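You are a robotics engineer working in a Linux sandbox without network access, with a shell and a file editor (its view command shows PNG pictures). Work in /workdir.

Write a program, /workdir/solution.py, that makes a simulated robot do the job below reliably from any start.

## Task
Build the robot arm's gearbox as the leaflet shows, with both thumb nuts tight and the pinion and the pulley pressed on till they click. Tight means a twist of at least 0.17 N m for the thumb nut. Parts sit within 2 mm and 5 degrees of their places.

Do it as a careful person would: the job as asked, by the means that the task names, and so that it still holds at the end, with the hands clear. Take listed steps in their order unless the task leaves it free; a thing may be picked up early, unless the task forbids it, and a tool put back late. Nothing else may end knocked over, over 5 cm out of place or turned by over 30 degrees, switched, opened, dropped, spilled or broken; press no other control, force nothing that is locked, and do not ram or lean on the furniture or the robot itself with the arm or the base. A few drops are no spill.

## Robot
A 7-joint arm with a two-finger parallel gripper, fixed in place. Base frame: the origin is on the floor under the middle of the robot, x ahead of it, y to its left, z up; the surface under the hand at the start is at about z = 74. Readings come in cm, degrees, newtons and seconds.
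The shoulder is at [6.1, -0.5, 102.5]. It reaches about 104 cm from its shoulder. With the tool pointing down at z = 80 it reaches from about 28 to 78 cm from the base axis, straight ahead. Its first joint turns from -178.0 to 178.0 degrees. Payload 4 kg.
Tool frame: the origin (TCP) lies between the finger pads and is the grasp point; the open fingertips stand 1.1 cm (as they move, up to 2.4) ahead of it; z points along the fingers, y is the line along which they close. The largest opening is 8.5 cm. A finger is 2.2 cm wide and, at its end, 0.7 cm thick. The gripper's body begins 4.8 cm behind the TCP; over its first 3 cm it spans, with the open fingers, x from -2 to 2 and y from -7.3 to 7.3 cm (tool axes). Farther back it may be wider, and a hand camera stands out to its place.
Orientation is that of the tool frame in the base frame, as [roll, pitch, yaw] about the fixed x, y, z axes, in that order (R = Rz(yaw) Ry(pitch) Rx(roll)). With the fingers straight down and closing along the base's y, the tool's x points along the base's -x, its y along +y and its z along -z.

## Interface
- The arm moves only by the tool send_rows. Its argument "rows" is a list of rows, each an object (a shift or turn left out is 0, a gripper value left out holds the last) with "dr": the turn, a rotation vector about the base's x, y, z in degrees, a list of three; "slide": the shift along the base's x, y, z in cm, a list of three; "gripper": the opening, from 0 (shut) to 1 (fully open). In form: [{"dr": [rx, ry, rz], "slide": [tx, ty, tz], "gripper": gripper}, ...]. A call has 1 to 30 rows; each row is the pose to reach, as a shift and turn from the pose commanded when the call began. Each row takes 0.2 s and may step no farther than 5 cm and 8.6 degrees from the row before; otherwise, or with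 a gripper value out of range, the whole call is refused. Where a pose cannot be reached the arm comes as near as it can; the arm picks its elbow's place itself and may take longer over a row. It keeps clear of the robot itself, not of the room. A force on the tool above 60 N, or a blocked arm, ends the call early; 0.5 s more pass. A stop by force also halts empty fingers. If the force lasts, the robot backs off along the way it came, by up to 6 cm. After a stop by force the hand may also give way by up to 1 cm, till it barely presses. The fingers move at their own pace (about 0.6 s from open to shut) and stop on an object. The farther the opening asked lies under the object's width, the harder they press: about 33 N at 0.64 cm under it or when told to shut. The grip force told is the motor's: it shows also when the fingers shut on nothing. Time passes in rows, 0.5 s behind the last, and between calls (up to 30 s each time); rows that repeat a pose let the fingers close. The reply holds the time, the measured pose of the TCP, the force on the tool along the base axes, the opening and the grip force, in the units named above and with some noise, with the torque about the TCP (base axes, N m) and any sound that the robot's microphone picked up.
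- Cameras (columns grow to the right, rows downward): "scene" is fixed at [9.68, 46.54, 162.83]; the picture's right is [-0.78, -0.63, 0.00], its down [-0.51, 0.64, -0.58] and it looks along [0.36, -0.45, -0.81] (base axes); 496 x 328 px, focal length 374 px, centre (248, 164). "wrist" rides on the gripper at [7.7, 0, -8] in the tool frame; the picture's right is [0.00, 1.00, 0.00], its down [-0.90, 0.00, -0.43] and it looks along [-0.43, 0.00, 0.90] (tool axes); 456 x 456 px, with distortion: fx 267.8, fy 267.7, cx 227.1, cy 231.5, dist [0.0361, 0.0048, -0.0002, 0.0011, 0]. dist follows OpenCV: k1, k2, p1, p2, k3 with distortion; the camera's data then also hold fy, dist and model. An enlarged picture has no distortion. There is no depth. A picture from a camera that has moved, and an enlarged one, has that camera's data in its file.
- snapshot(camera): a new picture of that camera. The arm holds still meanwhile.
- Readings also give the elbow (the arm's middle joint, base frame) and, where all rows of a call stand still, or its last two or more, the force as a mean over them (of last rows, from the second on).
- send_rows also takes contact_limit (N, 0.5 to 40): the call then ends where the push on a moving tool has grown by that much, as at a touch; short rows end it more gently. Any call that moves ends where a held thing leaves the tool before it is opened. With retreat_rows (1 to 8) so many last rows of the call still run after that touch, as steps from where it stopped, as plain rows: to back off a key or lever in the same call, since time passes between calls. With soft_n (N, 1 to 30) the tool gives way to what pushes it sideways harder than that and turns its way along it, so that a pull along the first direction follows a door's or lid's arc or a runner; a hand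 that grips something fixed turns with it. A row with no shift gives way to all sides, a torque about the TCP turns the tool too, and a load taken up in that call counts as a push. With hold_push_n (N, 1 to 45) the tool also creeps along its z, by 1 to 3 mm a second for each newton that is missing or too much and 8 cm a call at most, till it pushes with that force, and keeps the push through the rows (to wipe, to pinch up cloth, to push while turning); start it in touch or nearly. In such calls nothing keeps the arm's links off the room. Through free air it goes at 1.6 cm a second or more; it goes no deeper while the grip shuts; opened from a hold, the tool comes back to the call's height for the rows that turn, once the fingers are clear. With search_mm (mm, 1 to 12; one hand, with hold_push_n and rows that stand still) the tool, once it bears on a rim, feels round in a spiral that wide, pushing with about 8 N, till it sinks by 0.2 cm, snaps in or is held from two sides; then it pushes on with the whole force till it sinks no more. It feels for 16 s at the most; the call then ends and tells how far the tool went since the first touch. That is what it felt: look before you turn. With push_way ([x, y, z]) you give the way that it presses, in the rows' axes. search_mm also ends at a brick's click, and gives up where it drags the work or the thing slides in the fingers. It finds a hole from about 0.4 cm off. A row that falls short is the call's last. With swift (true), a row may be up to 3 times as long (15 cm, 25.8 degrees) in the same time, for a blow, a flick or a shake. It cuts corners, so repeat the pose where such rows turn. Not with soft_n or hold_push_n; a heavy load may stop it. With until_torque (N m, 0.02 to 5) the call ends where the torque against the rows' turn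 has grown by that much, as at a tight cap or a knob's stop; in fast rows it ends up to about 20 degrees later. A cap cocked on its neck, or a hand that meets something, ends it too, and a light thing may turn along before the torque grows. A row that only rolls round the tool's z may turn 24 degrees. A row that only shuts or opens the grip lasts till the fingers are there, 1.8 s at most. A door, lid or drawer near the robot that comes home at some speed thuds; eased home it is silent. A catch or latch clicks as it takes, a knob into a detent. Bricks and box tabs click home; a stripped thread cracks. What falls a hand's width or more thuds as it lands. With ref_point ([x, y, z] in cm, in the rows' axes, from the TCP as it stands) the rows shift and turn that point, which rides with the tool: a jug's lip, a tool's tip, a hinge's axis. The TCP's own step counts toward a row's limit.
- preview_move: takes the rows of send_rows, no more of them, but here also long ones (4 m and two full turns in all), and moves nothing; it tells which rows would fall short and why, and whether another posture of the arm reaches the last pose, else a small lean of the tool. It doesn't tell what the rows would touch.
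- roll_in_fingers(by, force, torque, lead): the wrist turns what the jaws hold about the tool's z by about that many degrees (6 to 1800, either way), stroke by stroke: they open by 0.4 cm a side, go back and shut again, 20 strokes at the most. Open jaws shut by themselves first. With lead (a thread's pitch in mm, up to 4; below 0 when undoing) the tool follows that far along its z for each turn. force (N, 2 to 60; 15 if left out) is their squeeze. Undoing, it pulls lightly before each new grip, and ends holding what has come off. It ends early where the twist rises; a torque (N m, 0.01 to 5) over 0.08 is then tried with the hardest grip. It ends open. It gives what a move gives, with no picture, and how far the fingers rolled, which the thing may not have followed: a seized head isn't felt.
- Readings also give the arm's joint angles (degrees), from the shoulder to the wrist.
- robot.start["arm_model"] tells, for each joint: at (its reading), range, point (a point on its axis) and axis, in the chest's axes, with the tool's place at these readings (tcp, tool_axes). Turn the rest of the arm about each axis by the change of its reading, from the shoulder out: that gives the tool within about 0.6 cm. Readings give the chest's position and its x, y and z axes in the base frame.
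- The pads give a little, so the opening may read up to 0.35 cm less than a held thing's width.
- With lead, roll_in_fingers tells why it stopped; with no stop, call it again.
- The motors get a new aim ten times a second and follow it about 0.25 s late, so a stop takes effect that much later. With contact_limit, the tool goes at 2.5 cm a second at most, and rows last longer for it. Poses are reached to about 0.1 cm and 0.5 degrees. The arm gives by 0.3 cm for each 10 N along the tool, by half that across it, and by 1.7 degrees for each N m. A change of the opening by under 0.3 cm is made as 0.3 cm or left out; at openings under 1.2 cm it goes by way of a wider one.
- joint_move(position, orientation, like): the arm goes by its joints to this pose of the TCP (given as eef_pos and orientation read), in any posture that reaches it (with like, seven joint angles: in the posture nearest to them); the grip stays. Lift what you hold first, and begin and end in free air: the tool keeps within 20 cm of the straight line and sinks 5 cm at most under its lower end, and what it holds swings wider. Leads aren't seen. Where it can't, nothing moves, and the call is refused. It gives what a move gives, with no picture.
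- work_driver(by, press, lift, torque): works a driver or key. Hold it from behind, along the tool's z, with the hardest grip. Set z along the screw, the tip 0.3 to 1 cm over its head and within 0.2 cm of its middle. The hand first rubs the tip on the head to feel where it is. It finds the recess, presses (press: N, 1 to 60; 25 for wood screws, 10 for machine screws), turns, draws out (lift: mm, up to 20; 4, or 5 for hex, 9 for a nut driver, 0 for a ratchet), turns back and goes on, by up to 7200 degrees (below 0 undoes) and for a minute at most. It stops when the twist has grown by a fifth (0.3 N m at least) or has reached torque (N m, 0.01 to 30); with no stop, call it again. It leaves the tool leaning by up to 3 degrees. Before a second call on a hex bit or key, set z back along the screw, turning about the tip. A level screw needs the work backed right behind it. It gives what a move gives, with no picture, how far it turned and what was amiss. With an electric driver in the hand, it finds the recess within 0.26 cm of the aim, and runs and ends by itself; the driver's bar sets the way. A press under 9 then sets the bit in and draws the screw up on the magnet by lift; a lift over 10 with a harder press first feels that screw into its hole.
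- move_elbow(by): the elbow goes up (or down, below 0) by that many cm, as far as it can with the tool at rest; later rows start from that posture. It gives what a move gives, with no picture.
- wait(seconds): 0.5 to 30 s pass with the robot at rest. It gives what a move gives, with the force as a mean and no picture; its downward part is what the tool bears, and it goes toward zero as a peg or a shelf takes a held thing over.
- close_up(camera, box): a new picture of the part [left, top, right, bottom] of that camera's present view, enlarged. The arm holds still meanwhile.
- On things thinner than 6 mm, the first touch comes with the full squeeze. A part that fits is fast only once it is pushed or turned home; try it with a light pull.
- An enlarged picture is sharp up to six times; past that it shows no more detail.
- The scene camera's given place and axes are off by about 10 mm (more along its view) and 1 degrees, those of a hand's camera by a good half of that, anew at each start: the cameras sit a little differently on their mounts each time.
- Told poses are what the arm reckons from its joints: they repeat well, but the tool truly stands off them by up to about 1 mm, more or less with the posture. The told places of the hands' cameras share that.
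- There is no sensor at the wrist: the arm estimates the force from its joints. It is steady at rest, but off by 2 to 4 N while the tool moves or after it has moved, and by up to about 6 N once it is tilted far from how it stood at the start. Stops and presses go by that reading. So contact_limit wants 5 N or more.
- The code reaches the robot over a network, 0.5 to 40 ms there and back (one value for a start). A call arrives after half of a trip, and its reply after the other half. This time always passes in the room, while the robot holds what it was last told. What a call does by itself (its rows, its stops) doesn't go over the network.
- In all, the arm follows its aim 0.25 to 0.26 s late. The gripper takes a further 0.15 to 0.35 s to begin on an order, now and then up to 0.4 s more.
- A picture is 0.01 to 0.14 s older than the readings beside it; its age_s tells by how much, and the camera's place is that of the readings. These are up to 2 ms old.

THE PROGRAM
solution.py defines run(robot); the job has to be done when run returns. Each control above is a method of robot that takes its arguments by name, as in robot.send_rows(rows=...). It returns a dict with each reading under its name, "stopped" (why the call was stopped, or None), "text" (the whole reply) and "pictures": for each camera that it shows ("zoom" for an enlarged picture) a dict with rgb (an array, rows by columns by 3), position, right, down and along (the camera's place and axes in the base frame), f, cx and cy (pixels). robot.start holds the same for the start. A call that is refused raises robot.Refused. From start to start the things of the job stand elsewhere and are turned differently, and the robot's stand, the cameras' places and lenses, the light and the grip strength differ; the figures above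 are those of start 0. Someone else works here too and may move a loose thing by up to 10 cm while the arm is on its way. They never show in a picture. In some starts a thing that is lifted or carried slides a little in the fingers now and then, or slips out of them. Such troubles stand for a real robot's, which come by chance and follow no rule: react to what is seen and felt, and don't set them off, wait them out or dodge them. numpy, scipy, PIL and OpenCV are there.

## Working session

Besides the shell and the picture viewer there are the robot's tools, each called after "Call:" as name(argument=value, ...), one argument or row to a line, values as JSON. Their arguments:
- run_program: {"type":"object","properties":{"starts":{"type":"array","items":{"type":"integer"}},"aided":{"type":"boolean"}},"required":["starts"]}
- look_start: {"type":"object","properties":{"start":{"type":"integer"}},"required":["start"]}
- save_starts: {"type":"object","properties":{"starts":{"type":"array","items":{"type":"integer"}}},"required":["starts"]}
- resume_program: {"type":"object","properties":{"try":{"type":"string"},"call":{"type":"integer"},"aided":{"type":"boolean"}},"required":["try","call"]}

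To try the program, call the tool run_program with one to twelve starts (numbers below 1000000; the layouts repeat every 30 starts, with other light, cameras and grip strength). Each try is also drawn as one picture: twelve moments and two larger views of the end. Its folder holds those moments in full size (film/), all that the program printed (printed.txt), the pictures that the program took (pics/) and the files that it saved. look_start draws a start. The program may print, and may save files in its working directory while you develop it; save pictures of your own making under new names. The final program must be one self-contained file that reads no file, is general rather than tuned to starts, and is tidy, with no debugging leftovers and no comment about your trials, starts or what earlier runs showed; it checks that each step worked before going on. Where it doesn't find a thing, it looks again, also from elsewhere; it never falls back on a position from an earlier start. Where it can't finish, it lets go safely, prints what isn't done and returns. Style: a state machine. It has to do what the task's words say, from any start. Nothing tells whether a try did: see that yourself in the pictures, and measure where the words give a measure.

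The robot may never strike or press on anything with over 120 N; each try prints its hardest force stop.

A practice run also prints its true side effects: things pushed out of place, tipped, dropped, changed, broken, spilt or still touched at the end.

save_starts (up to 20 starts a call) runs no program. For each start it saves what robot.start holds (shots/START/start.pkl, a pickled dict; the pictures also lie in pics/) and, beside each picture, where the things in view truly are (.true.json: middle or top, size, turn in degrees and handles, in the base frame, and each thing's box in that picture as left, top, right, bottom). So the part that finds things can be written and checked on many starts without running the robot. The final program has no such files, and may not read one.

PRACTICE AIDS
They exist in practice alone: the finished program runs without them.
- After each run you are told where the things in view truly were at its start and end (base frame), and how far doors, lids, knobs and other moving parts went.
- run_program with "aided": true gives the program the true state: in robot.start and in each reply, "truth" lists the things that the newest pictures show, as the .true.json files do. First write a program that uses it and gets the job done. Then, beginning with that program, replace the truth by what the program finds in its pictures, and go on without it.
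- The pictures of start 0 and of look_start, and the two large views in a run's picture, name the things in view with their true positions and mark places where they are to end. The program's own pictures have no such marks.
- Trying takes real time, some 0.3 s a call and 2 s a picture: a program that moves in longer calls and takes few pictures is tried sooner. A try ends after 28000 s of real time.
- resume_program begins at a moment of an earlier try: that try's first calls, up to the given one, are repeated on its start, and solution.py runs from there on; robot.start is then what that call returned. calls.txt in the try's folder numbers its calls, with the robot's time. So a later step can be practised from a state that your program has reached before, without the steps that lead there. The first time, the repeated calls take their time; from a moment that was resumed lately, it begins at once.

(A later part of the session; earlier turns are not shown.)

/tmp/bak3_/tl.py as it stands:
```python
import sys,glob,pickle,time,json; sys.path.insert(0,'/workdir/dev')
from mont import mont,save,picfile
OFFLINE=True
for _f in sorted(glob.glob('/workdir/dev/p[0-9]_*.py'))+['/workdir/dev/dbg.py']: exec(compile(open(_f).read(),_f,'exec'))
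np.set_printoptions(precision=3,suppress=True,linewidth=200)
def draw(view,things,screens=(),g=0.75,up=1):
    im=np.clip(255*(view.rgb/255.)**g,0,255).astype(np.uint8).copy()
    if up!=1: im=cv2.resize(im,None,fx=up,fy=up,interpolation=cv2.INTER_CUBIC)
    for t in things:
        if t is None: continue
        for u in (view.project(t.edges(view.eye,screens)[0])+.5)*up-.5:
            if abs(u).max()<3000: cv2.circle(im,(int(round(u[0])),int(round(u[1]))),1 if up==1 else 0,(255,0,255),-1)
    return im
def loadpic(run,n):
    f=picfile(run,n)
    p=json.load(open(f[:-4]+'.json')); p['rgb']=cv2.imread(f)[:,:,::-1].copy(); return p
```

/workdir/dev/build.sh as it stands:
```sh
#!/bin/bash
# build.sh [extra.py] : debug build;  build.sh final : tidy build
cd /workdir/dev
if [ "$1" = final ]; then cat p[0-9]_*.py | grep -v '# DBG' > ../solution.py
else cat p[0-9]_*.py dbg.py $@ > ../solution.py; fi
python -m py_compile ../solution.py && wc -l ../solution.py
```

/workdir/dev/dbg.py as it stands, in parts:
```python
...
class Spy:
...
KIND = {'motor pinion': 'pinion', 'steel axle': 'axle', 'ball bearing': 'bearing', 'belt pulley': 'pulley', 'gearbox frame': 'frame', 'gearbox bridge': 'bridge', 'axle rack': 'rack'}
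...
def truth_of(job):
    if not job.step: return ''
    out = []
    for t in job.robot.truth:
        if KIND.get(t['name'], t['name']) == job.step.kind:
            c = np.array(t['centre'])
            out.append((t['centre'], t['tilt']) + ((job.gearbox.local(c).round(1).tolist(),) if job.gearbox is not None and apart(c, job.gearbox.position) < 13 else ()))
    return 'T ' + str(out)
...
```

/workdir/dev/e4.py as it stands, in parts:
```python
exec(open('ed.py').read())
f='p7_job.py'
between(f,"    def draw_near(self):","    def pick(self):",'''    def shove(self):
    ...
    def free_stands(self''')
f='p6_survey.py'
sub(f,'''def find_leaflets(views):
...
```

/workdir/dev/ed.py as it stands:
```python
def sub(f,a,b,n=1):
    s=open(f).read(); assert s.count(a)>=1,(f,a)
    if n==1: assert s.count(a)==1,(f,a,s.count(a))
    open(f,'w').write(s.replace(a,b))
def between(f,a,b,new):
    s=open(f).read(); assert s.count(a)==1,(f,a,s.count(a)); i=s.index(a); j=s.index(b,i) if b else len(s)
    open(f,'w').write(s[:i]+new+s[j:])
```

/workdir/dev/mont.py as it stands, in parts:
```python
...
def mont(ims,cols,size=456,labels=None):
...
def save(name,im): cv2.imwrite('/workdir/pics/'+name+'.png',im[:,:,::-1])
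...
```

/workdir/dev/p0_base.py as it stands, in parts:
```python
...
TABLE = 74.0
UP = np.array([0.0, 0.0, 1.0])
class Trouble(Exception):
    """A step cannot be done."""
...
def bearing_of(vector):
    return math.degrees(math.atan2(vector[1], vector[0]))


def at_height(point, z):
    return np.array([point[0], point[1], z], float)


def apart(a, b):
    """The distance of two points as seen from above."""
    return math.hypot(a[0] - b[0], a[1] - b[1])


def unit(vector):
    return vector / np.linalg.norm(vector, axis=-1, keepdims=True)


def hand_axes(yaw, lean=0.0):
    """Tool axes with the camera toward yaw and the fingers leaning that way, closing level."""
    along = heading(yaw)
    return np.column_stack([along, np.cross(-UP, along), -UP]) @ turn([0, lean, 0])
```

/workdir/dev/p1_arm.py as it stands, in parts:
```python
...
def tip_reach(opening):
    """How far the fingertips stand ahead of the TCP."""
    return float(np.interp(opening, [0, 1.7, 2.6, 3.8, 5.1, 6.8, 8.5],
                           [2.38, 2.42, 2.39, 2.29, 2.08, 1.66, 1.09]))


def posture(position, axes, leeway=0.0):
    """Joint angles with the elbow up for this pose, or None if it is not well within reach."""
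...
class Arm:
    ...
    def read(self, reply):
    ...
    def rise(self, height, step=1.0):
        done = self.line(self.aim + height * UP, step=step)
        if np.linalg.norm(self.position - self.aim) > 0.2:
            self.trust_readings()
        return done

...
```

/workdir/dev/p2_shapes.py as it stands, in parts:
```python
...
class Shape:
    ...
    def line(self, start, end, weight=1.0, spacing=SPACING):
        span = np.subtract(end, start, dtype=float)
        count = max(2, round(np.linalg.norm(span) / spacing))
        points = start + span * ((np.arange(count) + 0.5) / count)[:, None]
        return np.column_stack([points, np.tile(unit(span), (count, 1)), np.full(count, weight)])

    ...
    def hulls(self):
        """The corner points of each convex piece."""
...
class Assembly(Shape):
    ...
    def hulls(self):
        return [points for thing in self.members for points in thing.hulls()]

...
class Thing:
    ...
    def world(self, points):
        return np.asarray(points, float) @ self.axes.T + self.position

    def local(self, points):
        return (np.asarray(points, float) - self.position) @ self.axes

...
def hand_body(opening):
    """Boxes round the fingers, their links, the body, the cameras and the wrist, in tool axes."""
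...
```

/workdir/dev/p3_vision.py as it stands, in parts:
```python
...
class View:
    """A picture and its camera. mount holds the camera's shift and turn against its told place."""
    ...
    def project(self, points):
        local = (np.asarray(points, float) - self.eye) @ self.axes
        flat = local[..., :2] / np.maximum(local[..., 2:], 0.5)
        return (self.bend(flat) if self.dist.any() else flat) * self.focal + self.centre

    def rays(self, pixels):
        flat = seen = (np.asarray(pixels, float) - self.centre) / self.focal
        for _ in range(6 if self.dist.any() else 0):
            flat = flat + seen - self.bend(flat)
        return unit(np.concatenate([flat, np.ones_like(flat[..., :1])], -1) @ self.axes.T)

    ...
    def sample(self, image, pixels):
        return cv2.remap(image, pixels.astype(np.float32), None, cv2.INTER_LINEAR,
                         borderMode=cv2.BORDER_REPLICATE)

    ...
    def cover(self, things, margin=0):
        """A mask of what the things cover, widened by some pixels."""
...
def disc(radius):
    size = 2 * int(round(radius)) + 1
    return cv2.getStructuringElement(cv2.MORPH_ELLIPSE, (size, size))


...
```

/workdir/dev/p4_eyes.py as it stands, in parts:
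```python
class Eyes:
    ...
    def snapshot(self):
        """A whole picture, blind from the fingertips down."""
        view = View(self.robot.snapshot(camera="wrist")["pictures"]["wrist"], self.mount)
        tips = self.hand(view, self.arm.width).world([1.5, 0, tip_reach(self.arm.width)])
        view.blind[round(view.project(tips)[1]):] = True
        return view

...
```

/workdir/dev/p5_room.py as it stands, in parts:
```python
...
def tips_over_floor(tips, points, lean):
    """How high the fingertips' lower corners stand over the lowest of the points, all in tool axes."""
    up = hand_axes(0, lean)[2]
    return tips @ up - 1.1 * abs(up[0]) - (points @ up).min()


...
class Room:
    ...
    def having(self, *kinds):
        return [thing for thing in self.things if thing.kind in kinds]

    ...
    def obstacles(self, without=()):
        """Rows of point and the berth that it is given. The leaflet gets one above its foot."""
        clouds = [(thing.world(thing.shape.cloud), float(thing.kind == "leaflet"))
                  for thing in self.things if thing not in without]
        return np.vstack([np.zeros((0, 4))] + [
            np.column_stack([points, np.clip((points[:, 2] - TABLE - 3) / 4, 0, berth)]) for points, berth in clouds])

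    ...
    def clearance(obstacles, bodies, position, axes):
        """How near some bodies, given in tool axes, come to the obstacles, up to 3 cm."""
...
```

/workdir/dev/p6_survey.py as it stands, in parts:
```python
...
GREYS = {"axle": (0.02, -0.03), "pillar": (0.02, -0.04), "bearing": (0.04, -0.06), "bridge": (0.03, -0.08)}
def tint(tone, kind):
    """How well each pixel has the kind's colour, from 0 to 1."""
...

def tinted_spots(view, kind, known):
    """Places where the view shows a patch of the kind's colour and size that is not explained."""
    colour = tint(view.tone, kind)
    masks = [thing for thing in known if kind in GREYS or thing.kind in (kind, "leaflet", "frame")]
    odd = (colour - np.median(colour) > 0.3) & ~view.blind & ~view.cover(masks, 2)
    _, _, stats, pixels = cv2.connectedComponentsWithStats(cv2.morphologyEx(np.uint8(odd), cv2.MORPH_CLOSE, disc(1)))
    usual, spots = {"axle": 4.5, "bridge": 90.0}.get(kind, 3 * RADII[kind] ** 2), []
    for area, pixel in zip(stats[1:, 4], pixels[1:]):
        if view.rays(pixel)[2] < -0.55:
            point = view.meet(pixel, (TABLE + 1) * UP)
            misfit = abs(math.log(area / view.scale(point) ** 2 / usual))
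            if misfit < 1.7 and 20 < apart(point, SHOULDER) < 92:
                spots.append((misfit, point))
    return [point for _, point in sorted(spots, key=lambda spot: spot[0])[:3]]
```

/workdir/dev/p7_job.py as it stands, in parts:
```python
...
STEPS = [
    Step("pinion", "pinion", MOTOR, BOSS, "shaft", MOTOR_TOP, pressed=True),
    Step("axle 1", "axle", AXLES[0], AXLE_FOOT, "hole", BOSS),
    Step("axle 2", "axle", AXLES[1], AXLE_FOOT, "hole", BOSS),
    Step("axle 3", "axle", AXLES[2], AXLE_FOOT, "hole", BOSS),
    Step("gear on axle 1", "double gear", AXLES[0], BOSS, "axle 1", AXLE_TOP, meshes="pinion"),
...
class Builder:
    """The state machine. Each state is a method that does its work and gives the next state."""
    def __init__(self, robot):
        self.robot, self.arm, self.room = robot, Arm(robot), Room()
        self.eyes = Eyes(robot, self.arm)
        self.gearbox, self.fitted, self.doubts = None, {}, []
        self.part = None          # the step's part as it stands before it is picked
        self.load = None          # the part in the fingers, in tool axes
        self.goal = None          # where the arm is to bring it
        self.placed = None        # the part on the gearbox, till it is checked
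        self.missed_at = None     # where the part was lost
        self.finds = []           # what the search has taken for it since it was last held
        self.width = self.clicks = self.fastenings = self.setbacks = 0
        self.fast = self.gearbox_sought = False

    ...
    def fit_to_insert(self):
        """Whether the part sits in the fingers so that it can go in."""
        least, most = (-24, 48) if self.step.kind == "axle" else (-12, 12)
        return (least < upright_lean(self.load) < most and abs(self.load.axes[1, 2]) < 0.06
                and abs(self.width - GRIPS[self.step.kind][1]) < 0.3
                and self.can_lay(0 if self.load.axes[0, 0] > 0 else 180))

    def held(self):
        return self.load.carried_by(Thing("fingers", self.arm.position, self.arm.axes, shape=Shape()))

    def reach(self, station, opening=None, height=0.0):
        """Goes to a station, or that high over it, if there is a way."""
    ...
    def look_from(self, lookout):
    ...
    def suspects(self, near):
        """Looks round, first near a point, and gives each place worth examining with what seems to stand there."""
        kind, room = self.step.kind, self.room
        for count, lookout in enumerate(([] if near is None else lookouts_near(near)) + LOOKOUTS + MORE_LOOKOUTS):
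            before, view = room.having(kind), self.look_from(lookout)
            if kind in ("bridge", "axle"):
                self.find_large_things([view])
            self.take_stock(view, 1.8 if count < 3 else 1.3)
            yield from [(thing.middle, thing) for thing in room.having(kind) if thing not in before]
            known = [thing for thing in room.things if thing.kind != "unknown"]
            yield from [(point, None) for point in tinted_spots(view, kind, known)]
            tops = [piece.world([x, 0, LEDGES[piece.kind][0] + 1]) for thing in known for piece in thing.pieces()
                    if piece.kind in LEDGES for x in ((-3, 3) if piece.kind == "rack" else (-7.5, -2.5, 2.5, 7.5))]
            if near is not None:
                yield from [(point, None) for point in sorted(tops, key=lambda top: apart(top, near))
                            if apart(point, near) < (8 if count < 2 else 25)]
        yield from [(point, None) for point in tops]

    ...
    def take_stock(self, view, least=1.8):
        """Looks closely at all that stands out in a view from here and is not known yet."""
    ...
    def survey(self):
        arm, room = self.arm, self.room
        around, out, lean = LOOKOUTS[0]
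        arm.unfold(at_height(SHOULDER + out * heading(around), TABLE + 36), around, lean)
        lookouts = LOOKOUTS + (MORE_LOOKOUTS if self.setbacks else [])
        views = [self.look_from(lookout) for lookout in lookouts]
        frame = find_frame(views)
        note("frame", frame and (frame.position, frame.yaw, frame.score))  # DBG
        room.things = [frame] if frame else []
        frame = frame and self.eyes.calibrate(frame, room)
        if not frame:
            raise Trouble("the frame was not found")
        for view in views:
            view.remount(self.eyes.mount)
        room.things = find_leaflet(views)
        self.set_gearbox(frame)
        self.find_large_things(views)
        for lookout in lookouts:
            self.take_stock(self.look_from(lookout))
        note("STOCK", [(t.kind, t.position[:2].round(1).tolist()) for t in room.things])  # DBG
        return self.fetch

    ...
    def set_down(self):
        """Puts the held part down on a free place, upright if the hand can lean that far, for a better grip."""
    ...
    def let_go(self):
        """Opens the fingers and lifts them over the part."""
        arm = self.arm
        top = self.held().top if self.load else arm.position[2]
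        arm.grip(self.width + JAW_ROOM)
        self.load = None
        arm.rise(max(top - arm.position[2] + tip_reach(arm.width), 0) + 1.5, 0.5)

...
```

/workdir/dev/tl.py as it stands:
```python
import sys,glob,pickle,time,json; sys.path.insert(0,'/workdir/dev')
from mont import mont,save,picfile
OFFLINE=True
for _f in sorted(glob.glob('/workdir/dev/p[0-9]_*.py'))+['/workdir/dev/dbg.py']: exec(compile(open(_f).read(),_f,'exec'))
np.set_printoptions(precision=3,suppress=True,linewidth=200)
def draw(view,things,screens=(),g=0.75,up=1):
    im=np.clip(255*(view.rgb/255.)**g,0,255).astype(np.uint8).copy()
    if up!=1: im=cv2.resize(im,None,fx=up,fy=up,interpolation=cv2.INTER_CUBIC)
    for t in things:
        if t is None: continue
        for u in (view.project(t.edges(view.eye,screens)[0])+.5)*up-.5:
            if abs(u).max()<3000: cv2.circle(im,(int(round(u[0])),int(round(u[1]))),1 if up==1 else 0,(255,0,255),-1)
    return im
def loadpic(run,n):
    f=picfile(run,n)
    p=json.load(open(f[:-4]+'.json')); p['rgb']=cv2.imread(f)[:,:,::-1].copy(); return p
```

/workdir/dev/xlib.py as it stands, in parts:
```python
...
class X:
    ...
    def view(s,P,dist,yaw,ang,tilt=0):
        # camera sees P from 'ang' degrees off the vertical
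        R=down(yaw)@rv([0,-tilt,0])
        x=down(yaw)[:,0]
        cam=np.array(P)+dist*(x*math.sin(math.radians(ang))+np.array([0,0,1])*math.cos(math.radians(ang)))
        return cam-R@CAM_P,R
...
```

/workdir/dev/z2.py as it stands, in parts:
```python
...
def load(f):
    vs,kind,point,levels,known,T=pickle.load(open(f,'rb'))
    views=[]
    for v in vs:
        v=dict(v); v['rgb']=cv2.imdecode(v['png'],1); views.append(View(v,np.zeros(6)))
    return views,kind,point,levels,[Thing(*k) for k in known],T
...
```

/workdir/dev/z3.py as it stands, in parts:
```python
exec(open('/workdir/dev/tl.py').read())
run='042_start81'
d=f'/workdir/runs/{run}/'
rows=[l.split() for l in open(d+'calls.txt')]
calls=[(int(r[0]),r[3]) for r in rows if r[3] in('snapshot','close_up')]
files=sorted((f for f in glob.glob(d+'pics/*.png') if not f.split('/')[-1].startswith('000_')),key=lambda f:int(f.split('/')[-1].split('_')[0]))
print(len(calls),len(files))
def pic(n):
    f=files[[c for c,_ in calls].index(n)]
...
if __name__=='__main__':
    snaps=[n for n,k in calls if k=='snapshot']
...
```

```bash
cd /workdir/dev; cat p4_eyes.py; cat xlib.py; cat x8.py
```

```text
class Eyes:
    """The wrist camera."""

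    def __init__(self, robot, arm):
        self.robot, self.arm = robot, arm
        self.mount = np.zeros(6)
        self.lens = View(robot.start["pictures"]["wrist"], self.mount)
        self.place = (self.lens.told_eye - arm.position) @ arm.axes
        self.tilt = arm.axes.T @ self.lens.told_axes

    def expect(self, position, axes):
        """The camera as it would stand at a pose of the tool."""
        view = copy.copy(self.lens)
        view.told_eye, view.told_axes = position + axes @ self.place, axes @ self.tilt
        view.remount(self.mount)
        return view

    def hand(self, view, opening):
        """The fingers, where they stood for a picture."""
        axes = view.told_axes @ self.tilt.T
        return Thing("fingers", view.told_eye - axes @ self.place, axes, shape=finger_shape(opening))

    def snapshot(self):
        """A whole picture, blind from the fingertips down."""
        view = View(self.robot.snapshot(camera="wrist")["pictures"]["wrist"], self.mount)
        tips = self.hand(view, self.arm.width).world([1.5, 0, tip_reach(self.arm.width)])
        view.blind[round(view.project(tips)[1]):] = True
        return view

    def zoom(self, point, span):
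        """An enlarged picture, span wide at the point."""
        view = self.expect(self.arm.position, self.arm.axes)
        half = np.clip(view.scale(point) * span / 2, view.size.min() / 12, view.size.min() / 2 - 1)
        middle = np.clip(view.project(point), half, view.size - 1 - half)
        reply = self.robot.close_up(camera="wrist", box=np.r_[middle - half, middle + half].tolist())
        return View(reply["pictures"]["zoom"], self.mount)

    def calibrate(self, frame, room):
        """Learns how the camera sits from the frame's holes, seen from all round; gives the frame."""
        sightings, frame = [], frame.moved([0, 0, TABLE - frame.position[2]])
        for way, height, lean, back, aside in (
                (0, 22, 0, 0, 0), (-20, 15, 0, 2, 11), (20, 15, 0, 2, -11), (135, 10, 0, 2, 0),
                (70, 28, 0, -4, 0), (0, 13, 15, 2, 0), (-30, 13, -18, 2, 0), (-60, 10, 0, 2, 0),
                (-135, 14, 0, 1, 0)):
            holes = frame.world([AXLES[1], 0, PLATE])
            yaw = azimuth(holes) + way
            place = holes + height * UP - back * heading(yaw) + aside * heading(yaw + 90)
            route = room.route(self.arm.station, (place, yaw, lean), FULL_OPENING)
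            if not route or not self.arm.swing(route, FULL_OPENING):
                continue
            view = self.zoom(holes, 13.0)
            pixels = hole_pixels(view, frame, 2.5)
            if pixels is not None:
                sightings.append((view, pixels))
        while len(sightings) >= 5:
            mount, fitted, misfits = solve_mount(sightings, frame, self.mount)
            note("mount", mount, fitted.position, fitted.yaw, misfits)  # DBG
            if misfits.max() < 0.15:
                self.mount = mount
                return fitted
            del sightings[misfits.argmax()]
        return None

import numpy as np, pickle, math
from scipy.spatial.transform import Rotation as Ro
np.set_printoptions(precision=3,suppress=True,linewidth=200)
CAM_P=np.array([7.7,0,-8.0]); CAM_R=np.array([[0,1,0],[-.9026,0,-.4305],[-.4305,0,.9026]]).T
def rv(v): return Ro.from_rotvec(np.radians(v)).as_matrix()
def down(yaw):
    c,s=math.cos(math.radians(yaw)),math.sin(math.radians(yaw))
    return np.array([[c,s,0],[s,-c,0],[0,0,-1.0]])
class X:
    def __init__(s,robot):
        s.robot=robot; s.log=[]; s.take(robot.start)
    def take(s,r,tag=''):
        if 'eef_pos' in r:
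            s.r=r; s.p=np.array(r['eef_pos'],float); s.R=Ro.from_euler('xyz',r['orientation'],degrees=True).as_matrix(); s.q=np.array(r['joint angles'])
        s.log.append((tag,r)); return r
    def go(s,p,R=None,grip=None,step=4.5,hold=0,**kw):
        R=s.R if R is None else R
        d=np.array(p,float)-s.p; w=np.degrees(Ro.from_matrix(R@s.R.T).as_rotvec())
        n=max(1,math.ceil(np.linalg.norm(d)/step),math.ceil(np.linalg.norm(w)/8.3))
        rows=[{'slide':list(d*i/n),'dr':list(w*i/n)} for i in range(1,n+1)]
        rows+= [dict(rows[-1])]*hold
        if grip is not None:
            for r in rows: r['gripper']=grip
        r=s.take(s.robot.send_rows(rows=rows[:30],**kw),'go')
        if r['stopped']: print('STOP',r['stopped'])
        return r
    def err(s,p,R): return s.p-p, np.degrees(Ro.from_matrix(s.R@R.T).as_rotvec())
    def jm(s,p,R,like=None):
        kw={} if like is None else {'like':list(map(float,like))}
        return s.take(s.robot.joint_move(position=list(map(float,p)),orientation=list(Ro.from_matrix(R).as_euler('xyz',degrees=True)),**kw),'jm')
    def snap(s,tag=''): return s.take(s.robot.snapshot(camera='wrist'),tag)
    def zoom(s,P,size,tag=''):
        c=CAM_R.T@(s.R.T@(np.array(P)-s.p)-CAM_P)
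        u,v=227.1+267.8*c[0]/c[2],231.5+267.8*c[1]/c[2]; h=max(38,267.8*size/2/c[2])
        u=min(max(u,h),456-h); v=min(max(v,h),456-h)
        return s.take(s.robot.close_up(camera='wrist',box=[u-h,v-h,u+h,v+h]),tag)
    def view(s,P,dist,yaw,ang,tilt=0):
        # camera sees P from 'ang' degrees off the vertical
        R=down(yaw)@rv([0,-tilt,0])
        x=down(yaw)[:,0]
        cam=np.array(P)+dist*(x*math.sin(math.radians(ang))+np.array([0,0,1])*math.cos(math.radians(ang)))
        return cam-R@CAM_P,R
    def save(s): pickle.dump(s.log,open('log.pkl','wb'))

# ---- experiment: parts are pushed against the leaflet's foot and have to be got back
class Test(Builder):
    index = 0; phase = 0
    @property
    def step(self):
        if not hasattr(self, 'plan'):
            self.rng = np.random.default_rng(int(abs(self.robot.start['eef_pos'][0]) * 100) + SEED)
            by = {s.name: s for s in STEPS}
            self.plan = [by[n] for n in NAMES]
        return self.plan[self.index] if self.index < len(self.plan) else None
    def where(self, near):
        T = [t for t in self.robot.snapshot(camera='scene')['truth'] + self.robot.snapshot(camera='wrist')['truth'] if KIND.get(t['name'], t['name']) == self.step.kind]
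        return min(T, key=lambda t: apart(t['centre'], near)) if T else None
    def sabotage(self):
        arm, room, rng, kind = self.arm, self.room, self.rng, self.step.kind
        sheet = room.having('leaflet')[0]
        out = unit(at_height(sheet.axes[:, 1], 0)); yaw0 = bearing_of(out)
        others = room.obstacles([sheet]); points = np.vstack(self.load.hulls())
        mode = rng.choice(['along', 'along', 'any', 'stand']) if kind in SYMMETRIC else rng.choice(['stand', 'any'])
        for tries in range(200):
            foot = sheet.world([rng.uniform(-19, 19), 0, 0])
            if min(np.hypot(*(others[:, :2] - (foot - k * out)[:2]).T).min() for k in (1, 3, 5, 7)) < 2.8: continue
            yaw, lean = {'along': (yaw0 + rng.choice([-85, 85]), rng.choice([-37, 53])), 'any': (yaw0 + rng.uniform(-50, 50), 53), 'stand': (yaw0, rng.choice([0, 6]))}[mode]
            if tries > 120: mode = 'any' if tries < 160 else 'stand'
            axes = hand_axes(yaw, lean)
            height = max(0.15 - tips_over_floor(tip_reach(self.width) * UP, points, lean), 0)
            position = foot - rng.uniform(3.5, 5) * out + height * UP - at_height(axes @ self.load.middle, (points @ axes[2]).min())
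            if posture(position, axes) is None or room.clearance(room.obstacles(), [hand_body(self.width + 1.4)], position, axes) < 0.4: continue
            if self.reach((position, yaw, lean), None, 2.0): break
        else: return False
        arm.line(position, axes, step=0.3, contact_limit=8)
        spot = self.held().middle
        self.let_go(); self.robot.wait(seconds=2)
        t = self.where(spot); note('PUT', mode, t and (t['centre'], t['tilt'], t['yaw']))
        self.missed_at = spot - 6 * out + rng.uniform(-6, 6) * np.cross(UP, out)
        if not t or apart(t['centre'], spot) > 9: return True
        c = np.array(t['centre']); r = RADII[kind] if t['tilt'] < 10 or mode == 'along' else max(RADII[kind], HEIGHTS[kind] / 2)
        gap = -sheet.local(at_height(c, TABLE))[1] / 0.866
        for lean in (0, 8, 16):
            axes = hand_axes(yaw0, lean)
            start = at_height(c - (r + 0.9) * out, TABLE + 0.2 + 2.2 * math.sin(math.radians(lean))) - axes @ [1.1, 0, tip_reach(0)]
            end = start + out * (gap + 0.9 - 0.6 * r - 0.1)
            if gap > 1 and posture(end, axes) is not None and room.clearance(room.obstacles([sheet]), [hand_body(0)], start, axes) > 0.2 and self.reach((start, yaw0, lean), 0, 4.0):
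                arm.line(start, axes, step=0.4, contact_limit=8)
                arm.line(end, step=0.05, contact_limit=7)
                arm.line(arm.aim - 0.5 * out); arm.rise(6)
                break
        t = self.where(c); note('PUSHED', t and (t['centre'], t['tilt'], t['yaw'], 'from foot', -sheet.local(at_height(t['centre'], TABLE))[1] / 0.866))
        return True
    def onward(self):
        self.index += 1; self.phase = 0; self.setbacks = 0; self.finds = []; self.missed_at = None
        return self.fetch if self.step else self.withdraw
    def aim(self):
        if not self.fit_to_insert(): return self.set_down
        if self.phase == 0:
            self.phase = 1
            if self.sabotage(): self.setbacks = 0; raise Trouble('sabotage')
        self.robot.snapshot(camera='scene'); note('RECOVERED', self.step.name, self.setbacks, truth_of(self))
        Builder.set_down(self)
        return self.onward()
    def recover(self):
        state = Builder.recover(self)
        if self.setbacks > 5 and not self.load:
            self.robot.snapshot(camera='scene'); note('GAVEUP', self.step.name, truth_of(self)); return self.onward()
        return state
def run(robot):
    try: Test(Spy(robot)).run()
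    except Exception: note(traceback.format_exc()); print('CRASH')
SEED = 2; NAMES = ['spacer on axle 2', 'axle 1', 'spacer on axle 3', 'thumb nut 1', 'spacer on axle 1', 'pulley', 'pillar 1']
```

View /workdir/pics/z3.png

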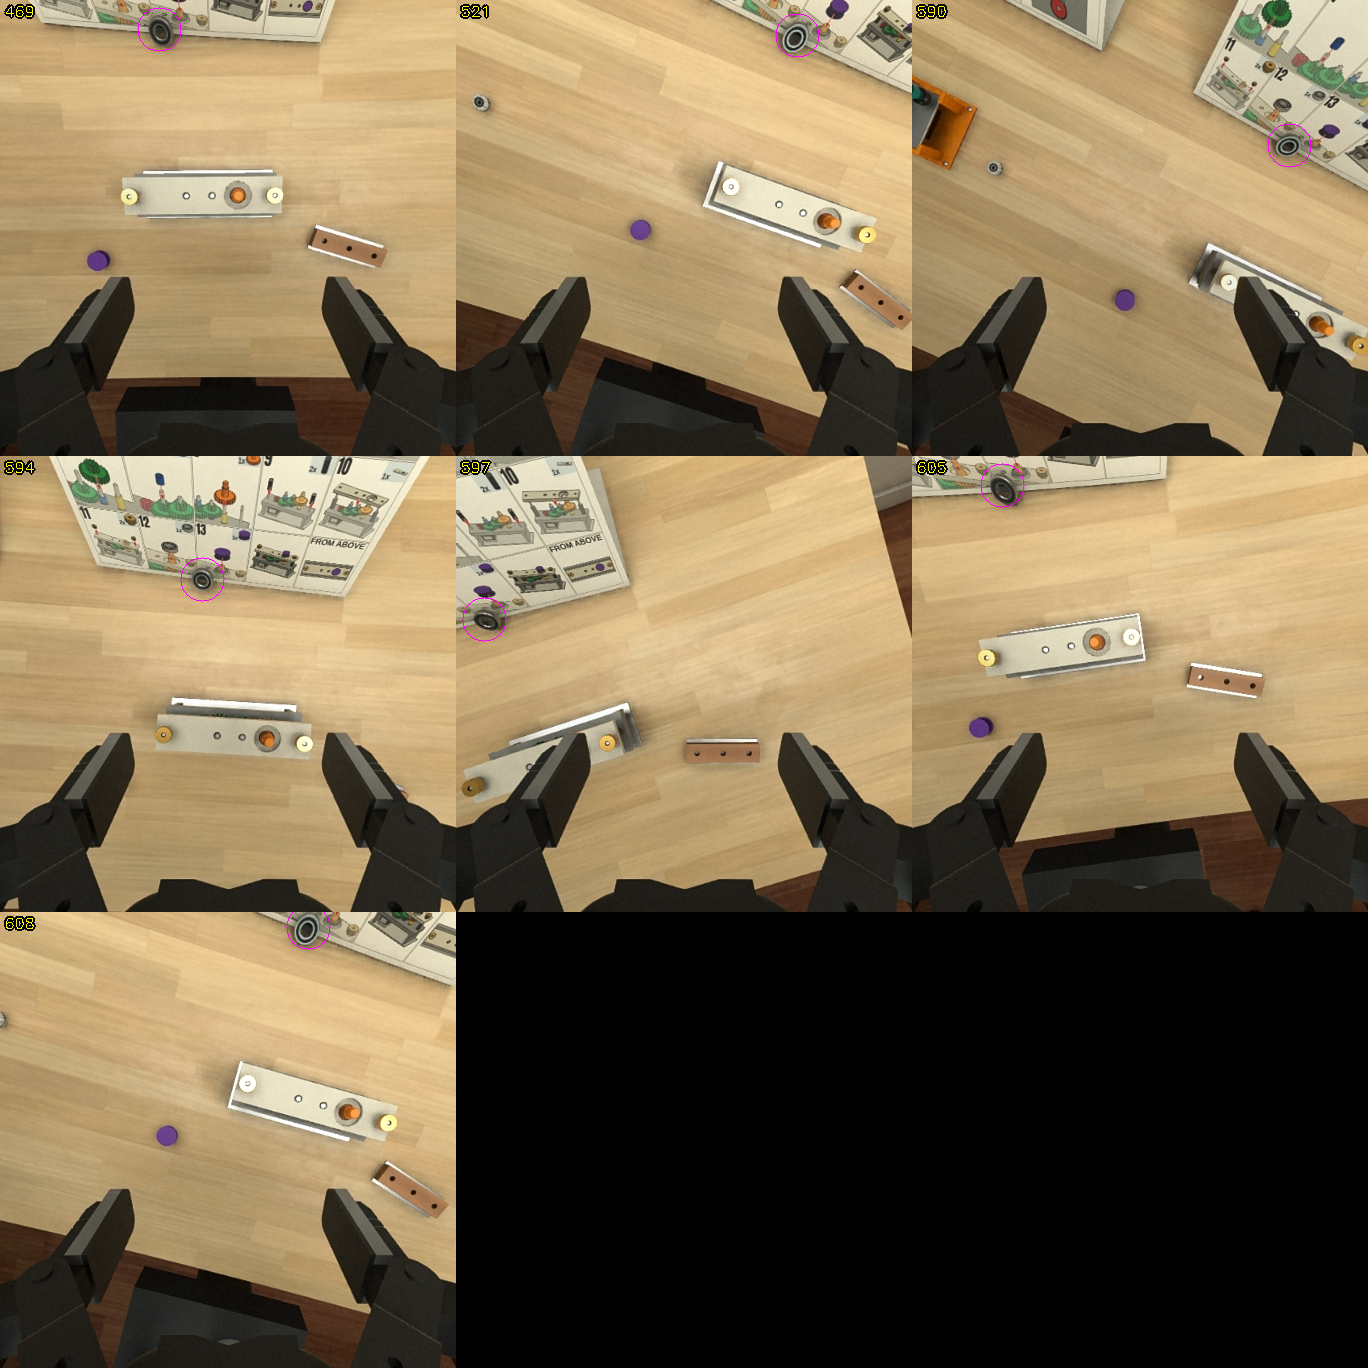

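```bash
cd /workdir/dev; cat > z4.py <<'EOF'
__name__='x'
exec(open('/workdir/dev/z3.py').read())
note=lambda *a:None
def change_map(view, earlier):
    pixels = np.mgrid[:view.size[0], :view.size[1]].T
    then = view.sample(earlier.tone, earlier.project(view.eye + 48 * view.rays(pixels)))
    then += np.median((view.tone - then)[~view.blind], 0)
    return np.maximum(view.tone - cv2.dilate(then, disc(1)), cv2.erode(then, disc(1)) - view.tone).max(2)
ims=[]
for a,b in ((56,590),(60,594),(63,597),(50,573),(48,562),(42,559)):
    A,B=View(pic(a),np.zeros(6)),View(pic(b),np.zeros(6))
    B.blind[275:]=True
    c=change_map(B,A)
    ims+= [B.rgb, np.dstack([np.uint8(np.clip(c/0.5,0,1)*255)]*2+[np.uint8(c>0.2)*255])]
save('z4',mont(ims,4,380))
EOF
timeout 200 python z4.py
```

```text
393 393
```

View /workdir/pics/z4.png

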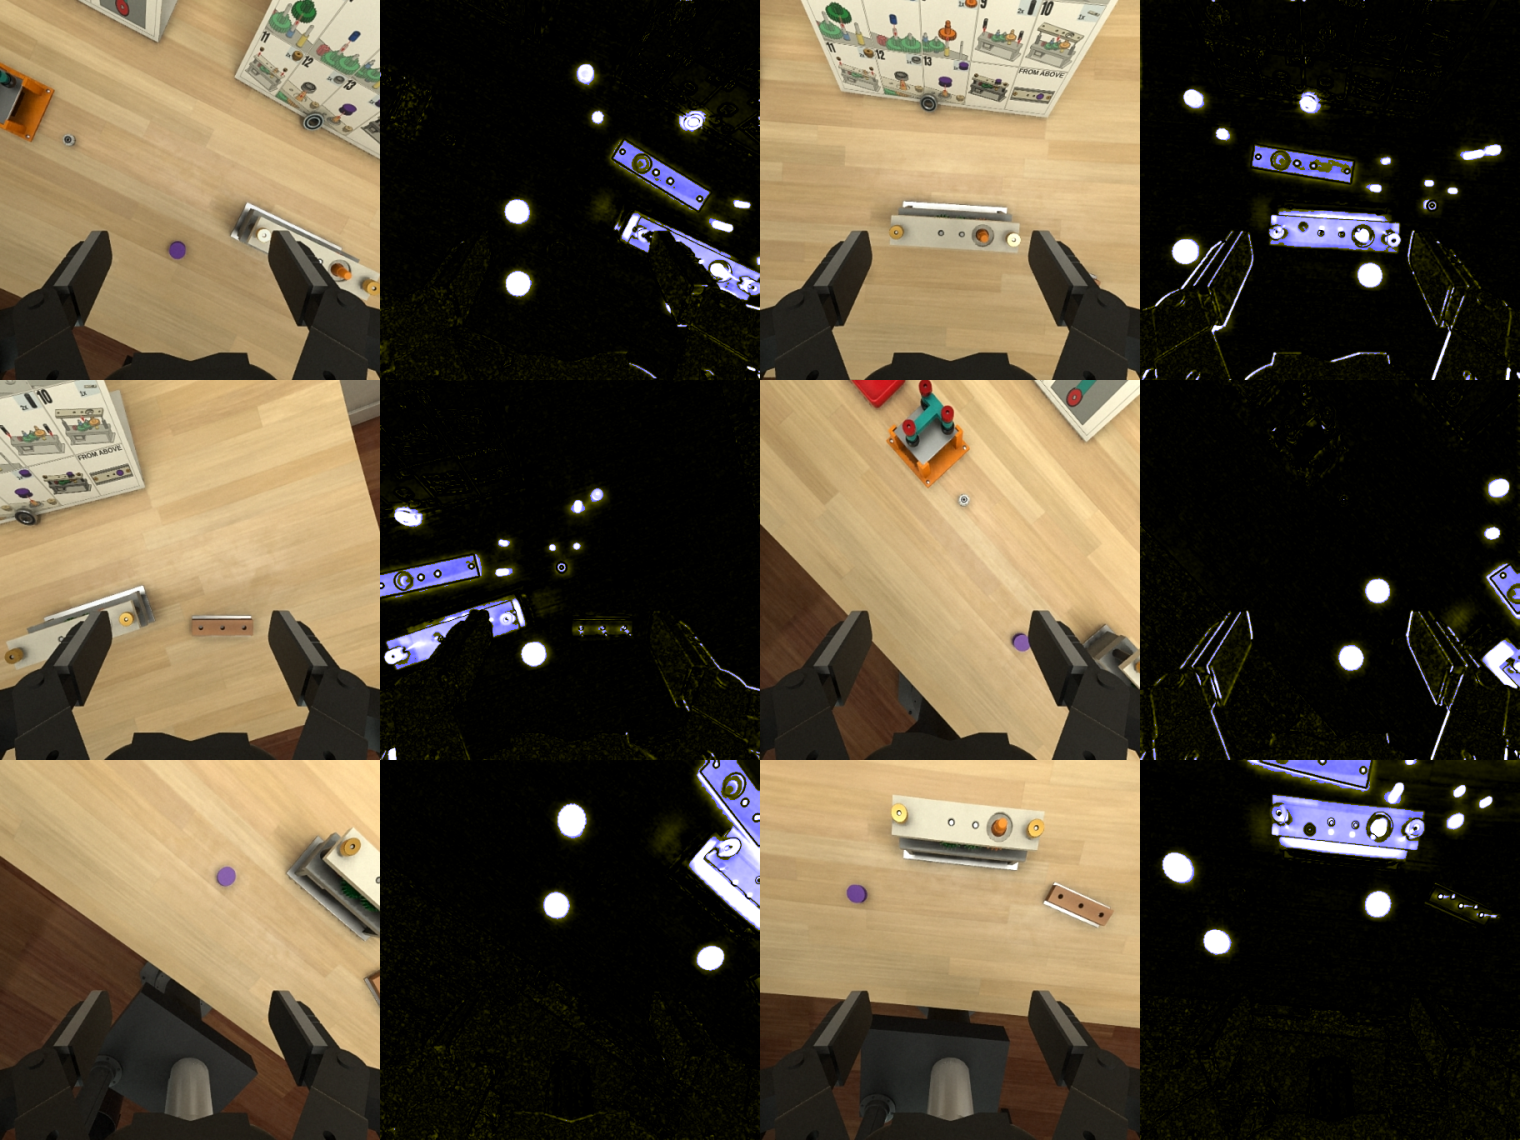

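```bash
cd /workdir/dev; python - <<'EOF'
exec(open('ed.py').read())
sub('p6_survey.py','''def tinted_spots(view, kind, known):
    """Places where the view shows a patch of the kind's colour and size that is not explained."""
    colour = tint(view.tone, kind)
    masks = [thing for thing in known if kind in GREYS or thing.kind in (kind, "leaflet", "frame")]
    odd = (colour - np.median(colour) > 0.3) & ~view.blind & ~view.cover(masks, 2)
    _, _, stats, pixels = cv2.connectedComponentsWithStats(cv2.morphologyEx(np.uint8(odd), cv2.MORPH_CLOSE, disc(1)))
''','''def tinted_spots(view, kind, known):
    """Places where the view shows the kind's colour and no known thing explains it."""
    colour = tint(view.tone, kind)
    masks = [thing for thing in known if kind in GREYS or thing.kind in (kind, "leaflet", "frame")]
    return patches(view, kind, (colour - np.median(colour) > 0.3) & ~view.cover(masks, 2))


def changed_spots(view, earlier, kind, known):
    """Places where the view differs from an earlier one from the same lookout and no known thing explains it."""
    rays = view.rays(np.mgrid[:view.size[0], :view.size[1]].T)
    then = view.sample(earlier.tone, earlier.project(view.eye + (view.eye[2] - TABLE) * rays))
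    then += np.median((view.tone - then)[~view.blind], 0)
    change = np.maximum(view.tone - cv2.dilate(then, disc(1)), cv2.erode(then, disc(1)) - view.tone).max(2)
    masks = [thing for thing in known if thing.kind not in ("leaflet", "unknown")]
    return patches(view, kind, (change > 0.2) & ~view.cover(masks, 4))


def patches(view, kind, odd):
    """The places of the few patches of a mask that come nearest to the kind's size."""
    odd = cv2.morphologyEx(np.uint8(odd & ~view.blind), cv2.MORPH_CLOSE, disc(1))
    _, _, stats, pixels = cv2.connectedComponentsWithStats(odd)
''')
sub('p7_job.py','''        self.gearbox, self.fitted, self.doubts = None, {}, []
''','''        self.gearbox, self.fitted, self.doubts = None, {}, []
        self.first_views = {}     # what each lookout showed in the survey
        self.first_things = []    # what stood on the table then
''')
sub('p7_job.py','''            yield from [(point, None) for point in tinted_spots(view, kind, known)]
''','''            spots = tinted_spots(view, kind, known)
            if lookout in self.first_views:
                spots = changed_spots(view, self.first_views[lookout], kind, known + self.first_things) + spots
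                note("changed", changed_spots(view, self.first_views[lookout], kind, known + self.first_things))  # DBG
            yield from [(point, None) for point in spots]
''')
sub('p7_job.py','''            self.take_stock(self.look_from(lookout))
''','''            self.first_views[lookout] = self.look_from(lookout)
            self.take_stock(self.first_views[lookout])
        self.first_things = list(room.things)
''')
EOF
cat > x10.py <<'EOF'

# ---- experiment: parts are leant against the leaflet and have to be got back
class Test(Builder):
    index = 0; phase = 0
    @property
    def step(self):
        if not hasattr(self, 'plan'):
            self.rng = np.random.default_rng(int(abs(self.robot.start['eef_pos'][0]) * 100) + SEED)
            by = {s.name: s for s in STEPS}
            self.plan = [by[n] for n in NAMES]
        return self.plan[self.index] if self.index < len(self.plan) else None
    def where(self, near):
        T = [t for t in self.robot.snapshot(camera='scene')['truth'] + self.robot.snapshot(camera='wrist')['truth'] if KIND.get(t['name'], t['name']) == self.step.kind]
        return min(T, key=lambda t: apart(t['centre'], near)) if T else None
    def sabotage(self):
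        arm, room, rng, kind = self.arm, self.room, self.rng, self.step.kind
        sheet = room.having('leaflet')[0]
        out = unit(at_height(sheet.axes[:, 1], 0)); yaw0 = bearing_of(out)
        others = room.obstacles([sheet]); points = np.vstack(self.load.hulls())
        for tries in range(300):
            foot = sheet.world([rng.uniform(-18, 18), 0, 0])
            if min(np.hypot(*(others[:, :2] - (foot - k * out)[:2]).T).min() for k in (1, 3, 5)) < 3.3: continue
            yaw, lean = yaw0, rng.choice([53, 57])
            axes = hand_axes(yaw, lean)
            height = max(0.15 - tips_over_floor(tip_reach(self.width) * UP, points, lean), 0)
            position = foot - 3 * out + height * UP - at_height(axes @ self.load.middle, (points @ axes[2]).min())
            gap = -sheet.local(position + points @ axes.T)[:, 1].max() / 0.866
            position = position + out * (gap - 0.9)
            if posture(position + 0.9 * out, axes) is None or room.clearance(others, [hand_body(self.width + 1.4)], position, axes) < 0.4: continue
            if self.reach((position, yaw, lean), None, 2.0): break
        else: return False
        arm.line(position, axes, step=0.3, contact_limit=8)
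        arm.line(position + 0.75 * out, step=0.1, contact_limit=7)
        spot = self.held().middle
        self.let_go(); self.robot.wait(seconds=2)
        arm.rise(8)
        t = self.where(spot); note('PUT', spot, t and (t['centre'], t['tilt'], t['yaw']))
        self.missed_at = spot - 12 * out + rng.uniform(-6, 6) * np.cross(UP, out)
        return True
    def onward(self):
        self.index += 1; self.phase = 0; self.setbacks = 0; self.finds = []; self.missed_at = None
        return self.fetch if self.step else self.withdraw
    def aim(self):
        if not self.fit_to_insert(): return self.set_down
        if self.phase == 0:
            self.phase = 1
            if self.sabotage(): self.setbacks = 0; raise Trouble('sabotage')
            note('NO SABOTAGE')
        self.robot.snapshot(camera='scene'); note('RECOVERED', self.step.name, self.setbacks, truth_of(self))
        Builder.set_down(self)
        return self.onward()
    def recover(self):
        state = Builder.recover(self)
        if self.setbacks > 4 and not self.load:
            self.robot.snapshot(camera='scene'); note('GAVEUP', self.step.name, truth_of(self)); return self.onward()
        return state
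def run(robot):
    try: Test(Spy(robot)).run()
    except Exception: note(traceback.format_exc()); print('CRASH')
SEED = 1; NAMES = ['bearing', 'pulley', 'output gear', 'pinion']
EOF
./build.sh x10.py; git -C /workdir status 2>/dev/null | head -1; sed -n '/^def patches/,$p' p6_survey.py
```

```text
2301 ../solution.py
def patches(view, kind, odd):
    """The places of the few patches of a mask that come nearest to the kind's size."""
    odd = cv2.morphologyEx(np.uint8(odd & ~view.blind), cv2.MORPH_CLOSE, disc(1))
    _, _, stats, pixels = cv2.connectedComponentsWithStats(odd)
    usual, spots = {"axle": 4.5, "bridge": 90.0}.get(kind, 3 * RADII[kind] ** 2), []
    for area, pixel in zip(stats[1:, 4], pixels[1:]):
        if view.rays(pixel)[2] < -0.55:
            point = view.meet(pixel, (TABLE + 1) * UP)
            misfit = abs(math.log(area / view.scale(point) ** 2 / usual))
            if misfit < 1.7 and 20 < apart(point, SHOULDER) < 92:
                spots.append((misfit, point))
    return [point for _, point in sorted(spots, key=lambda spot: spot[0])[:3]]
```

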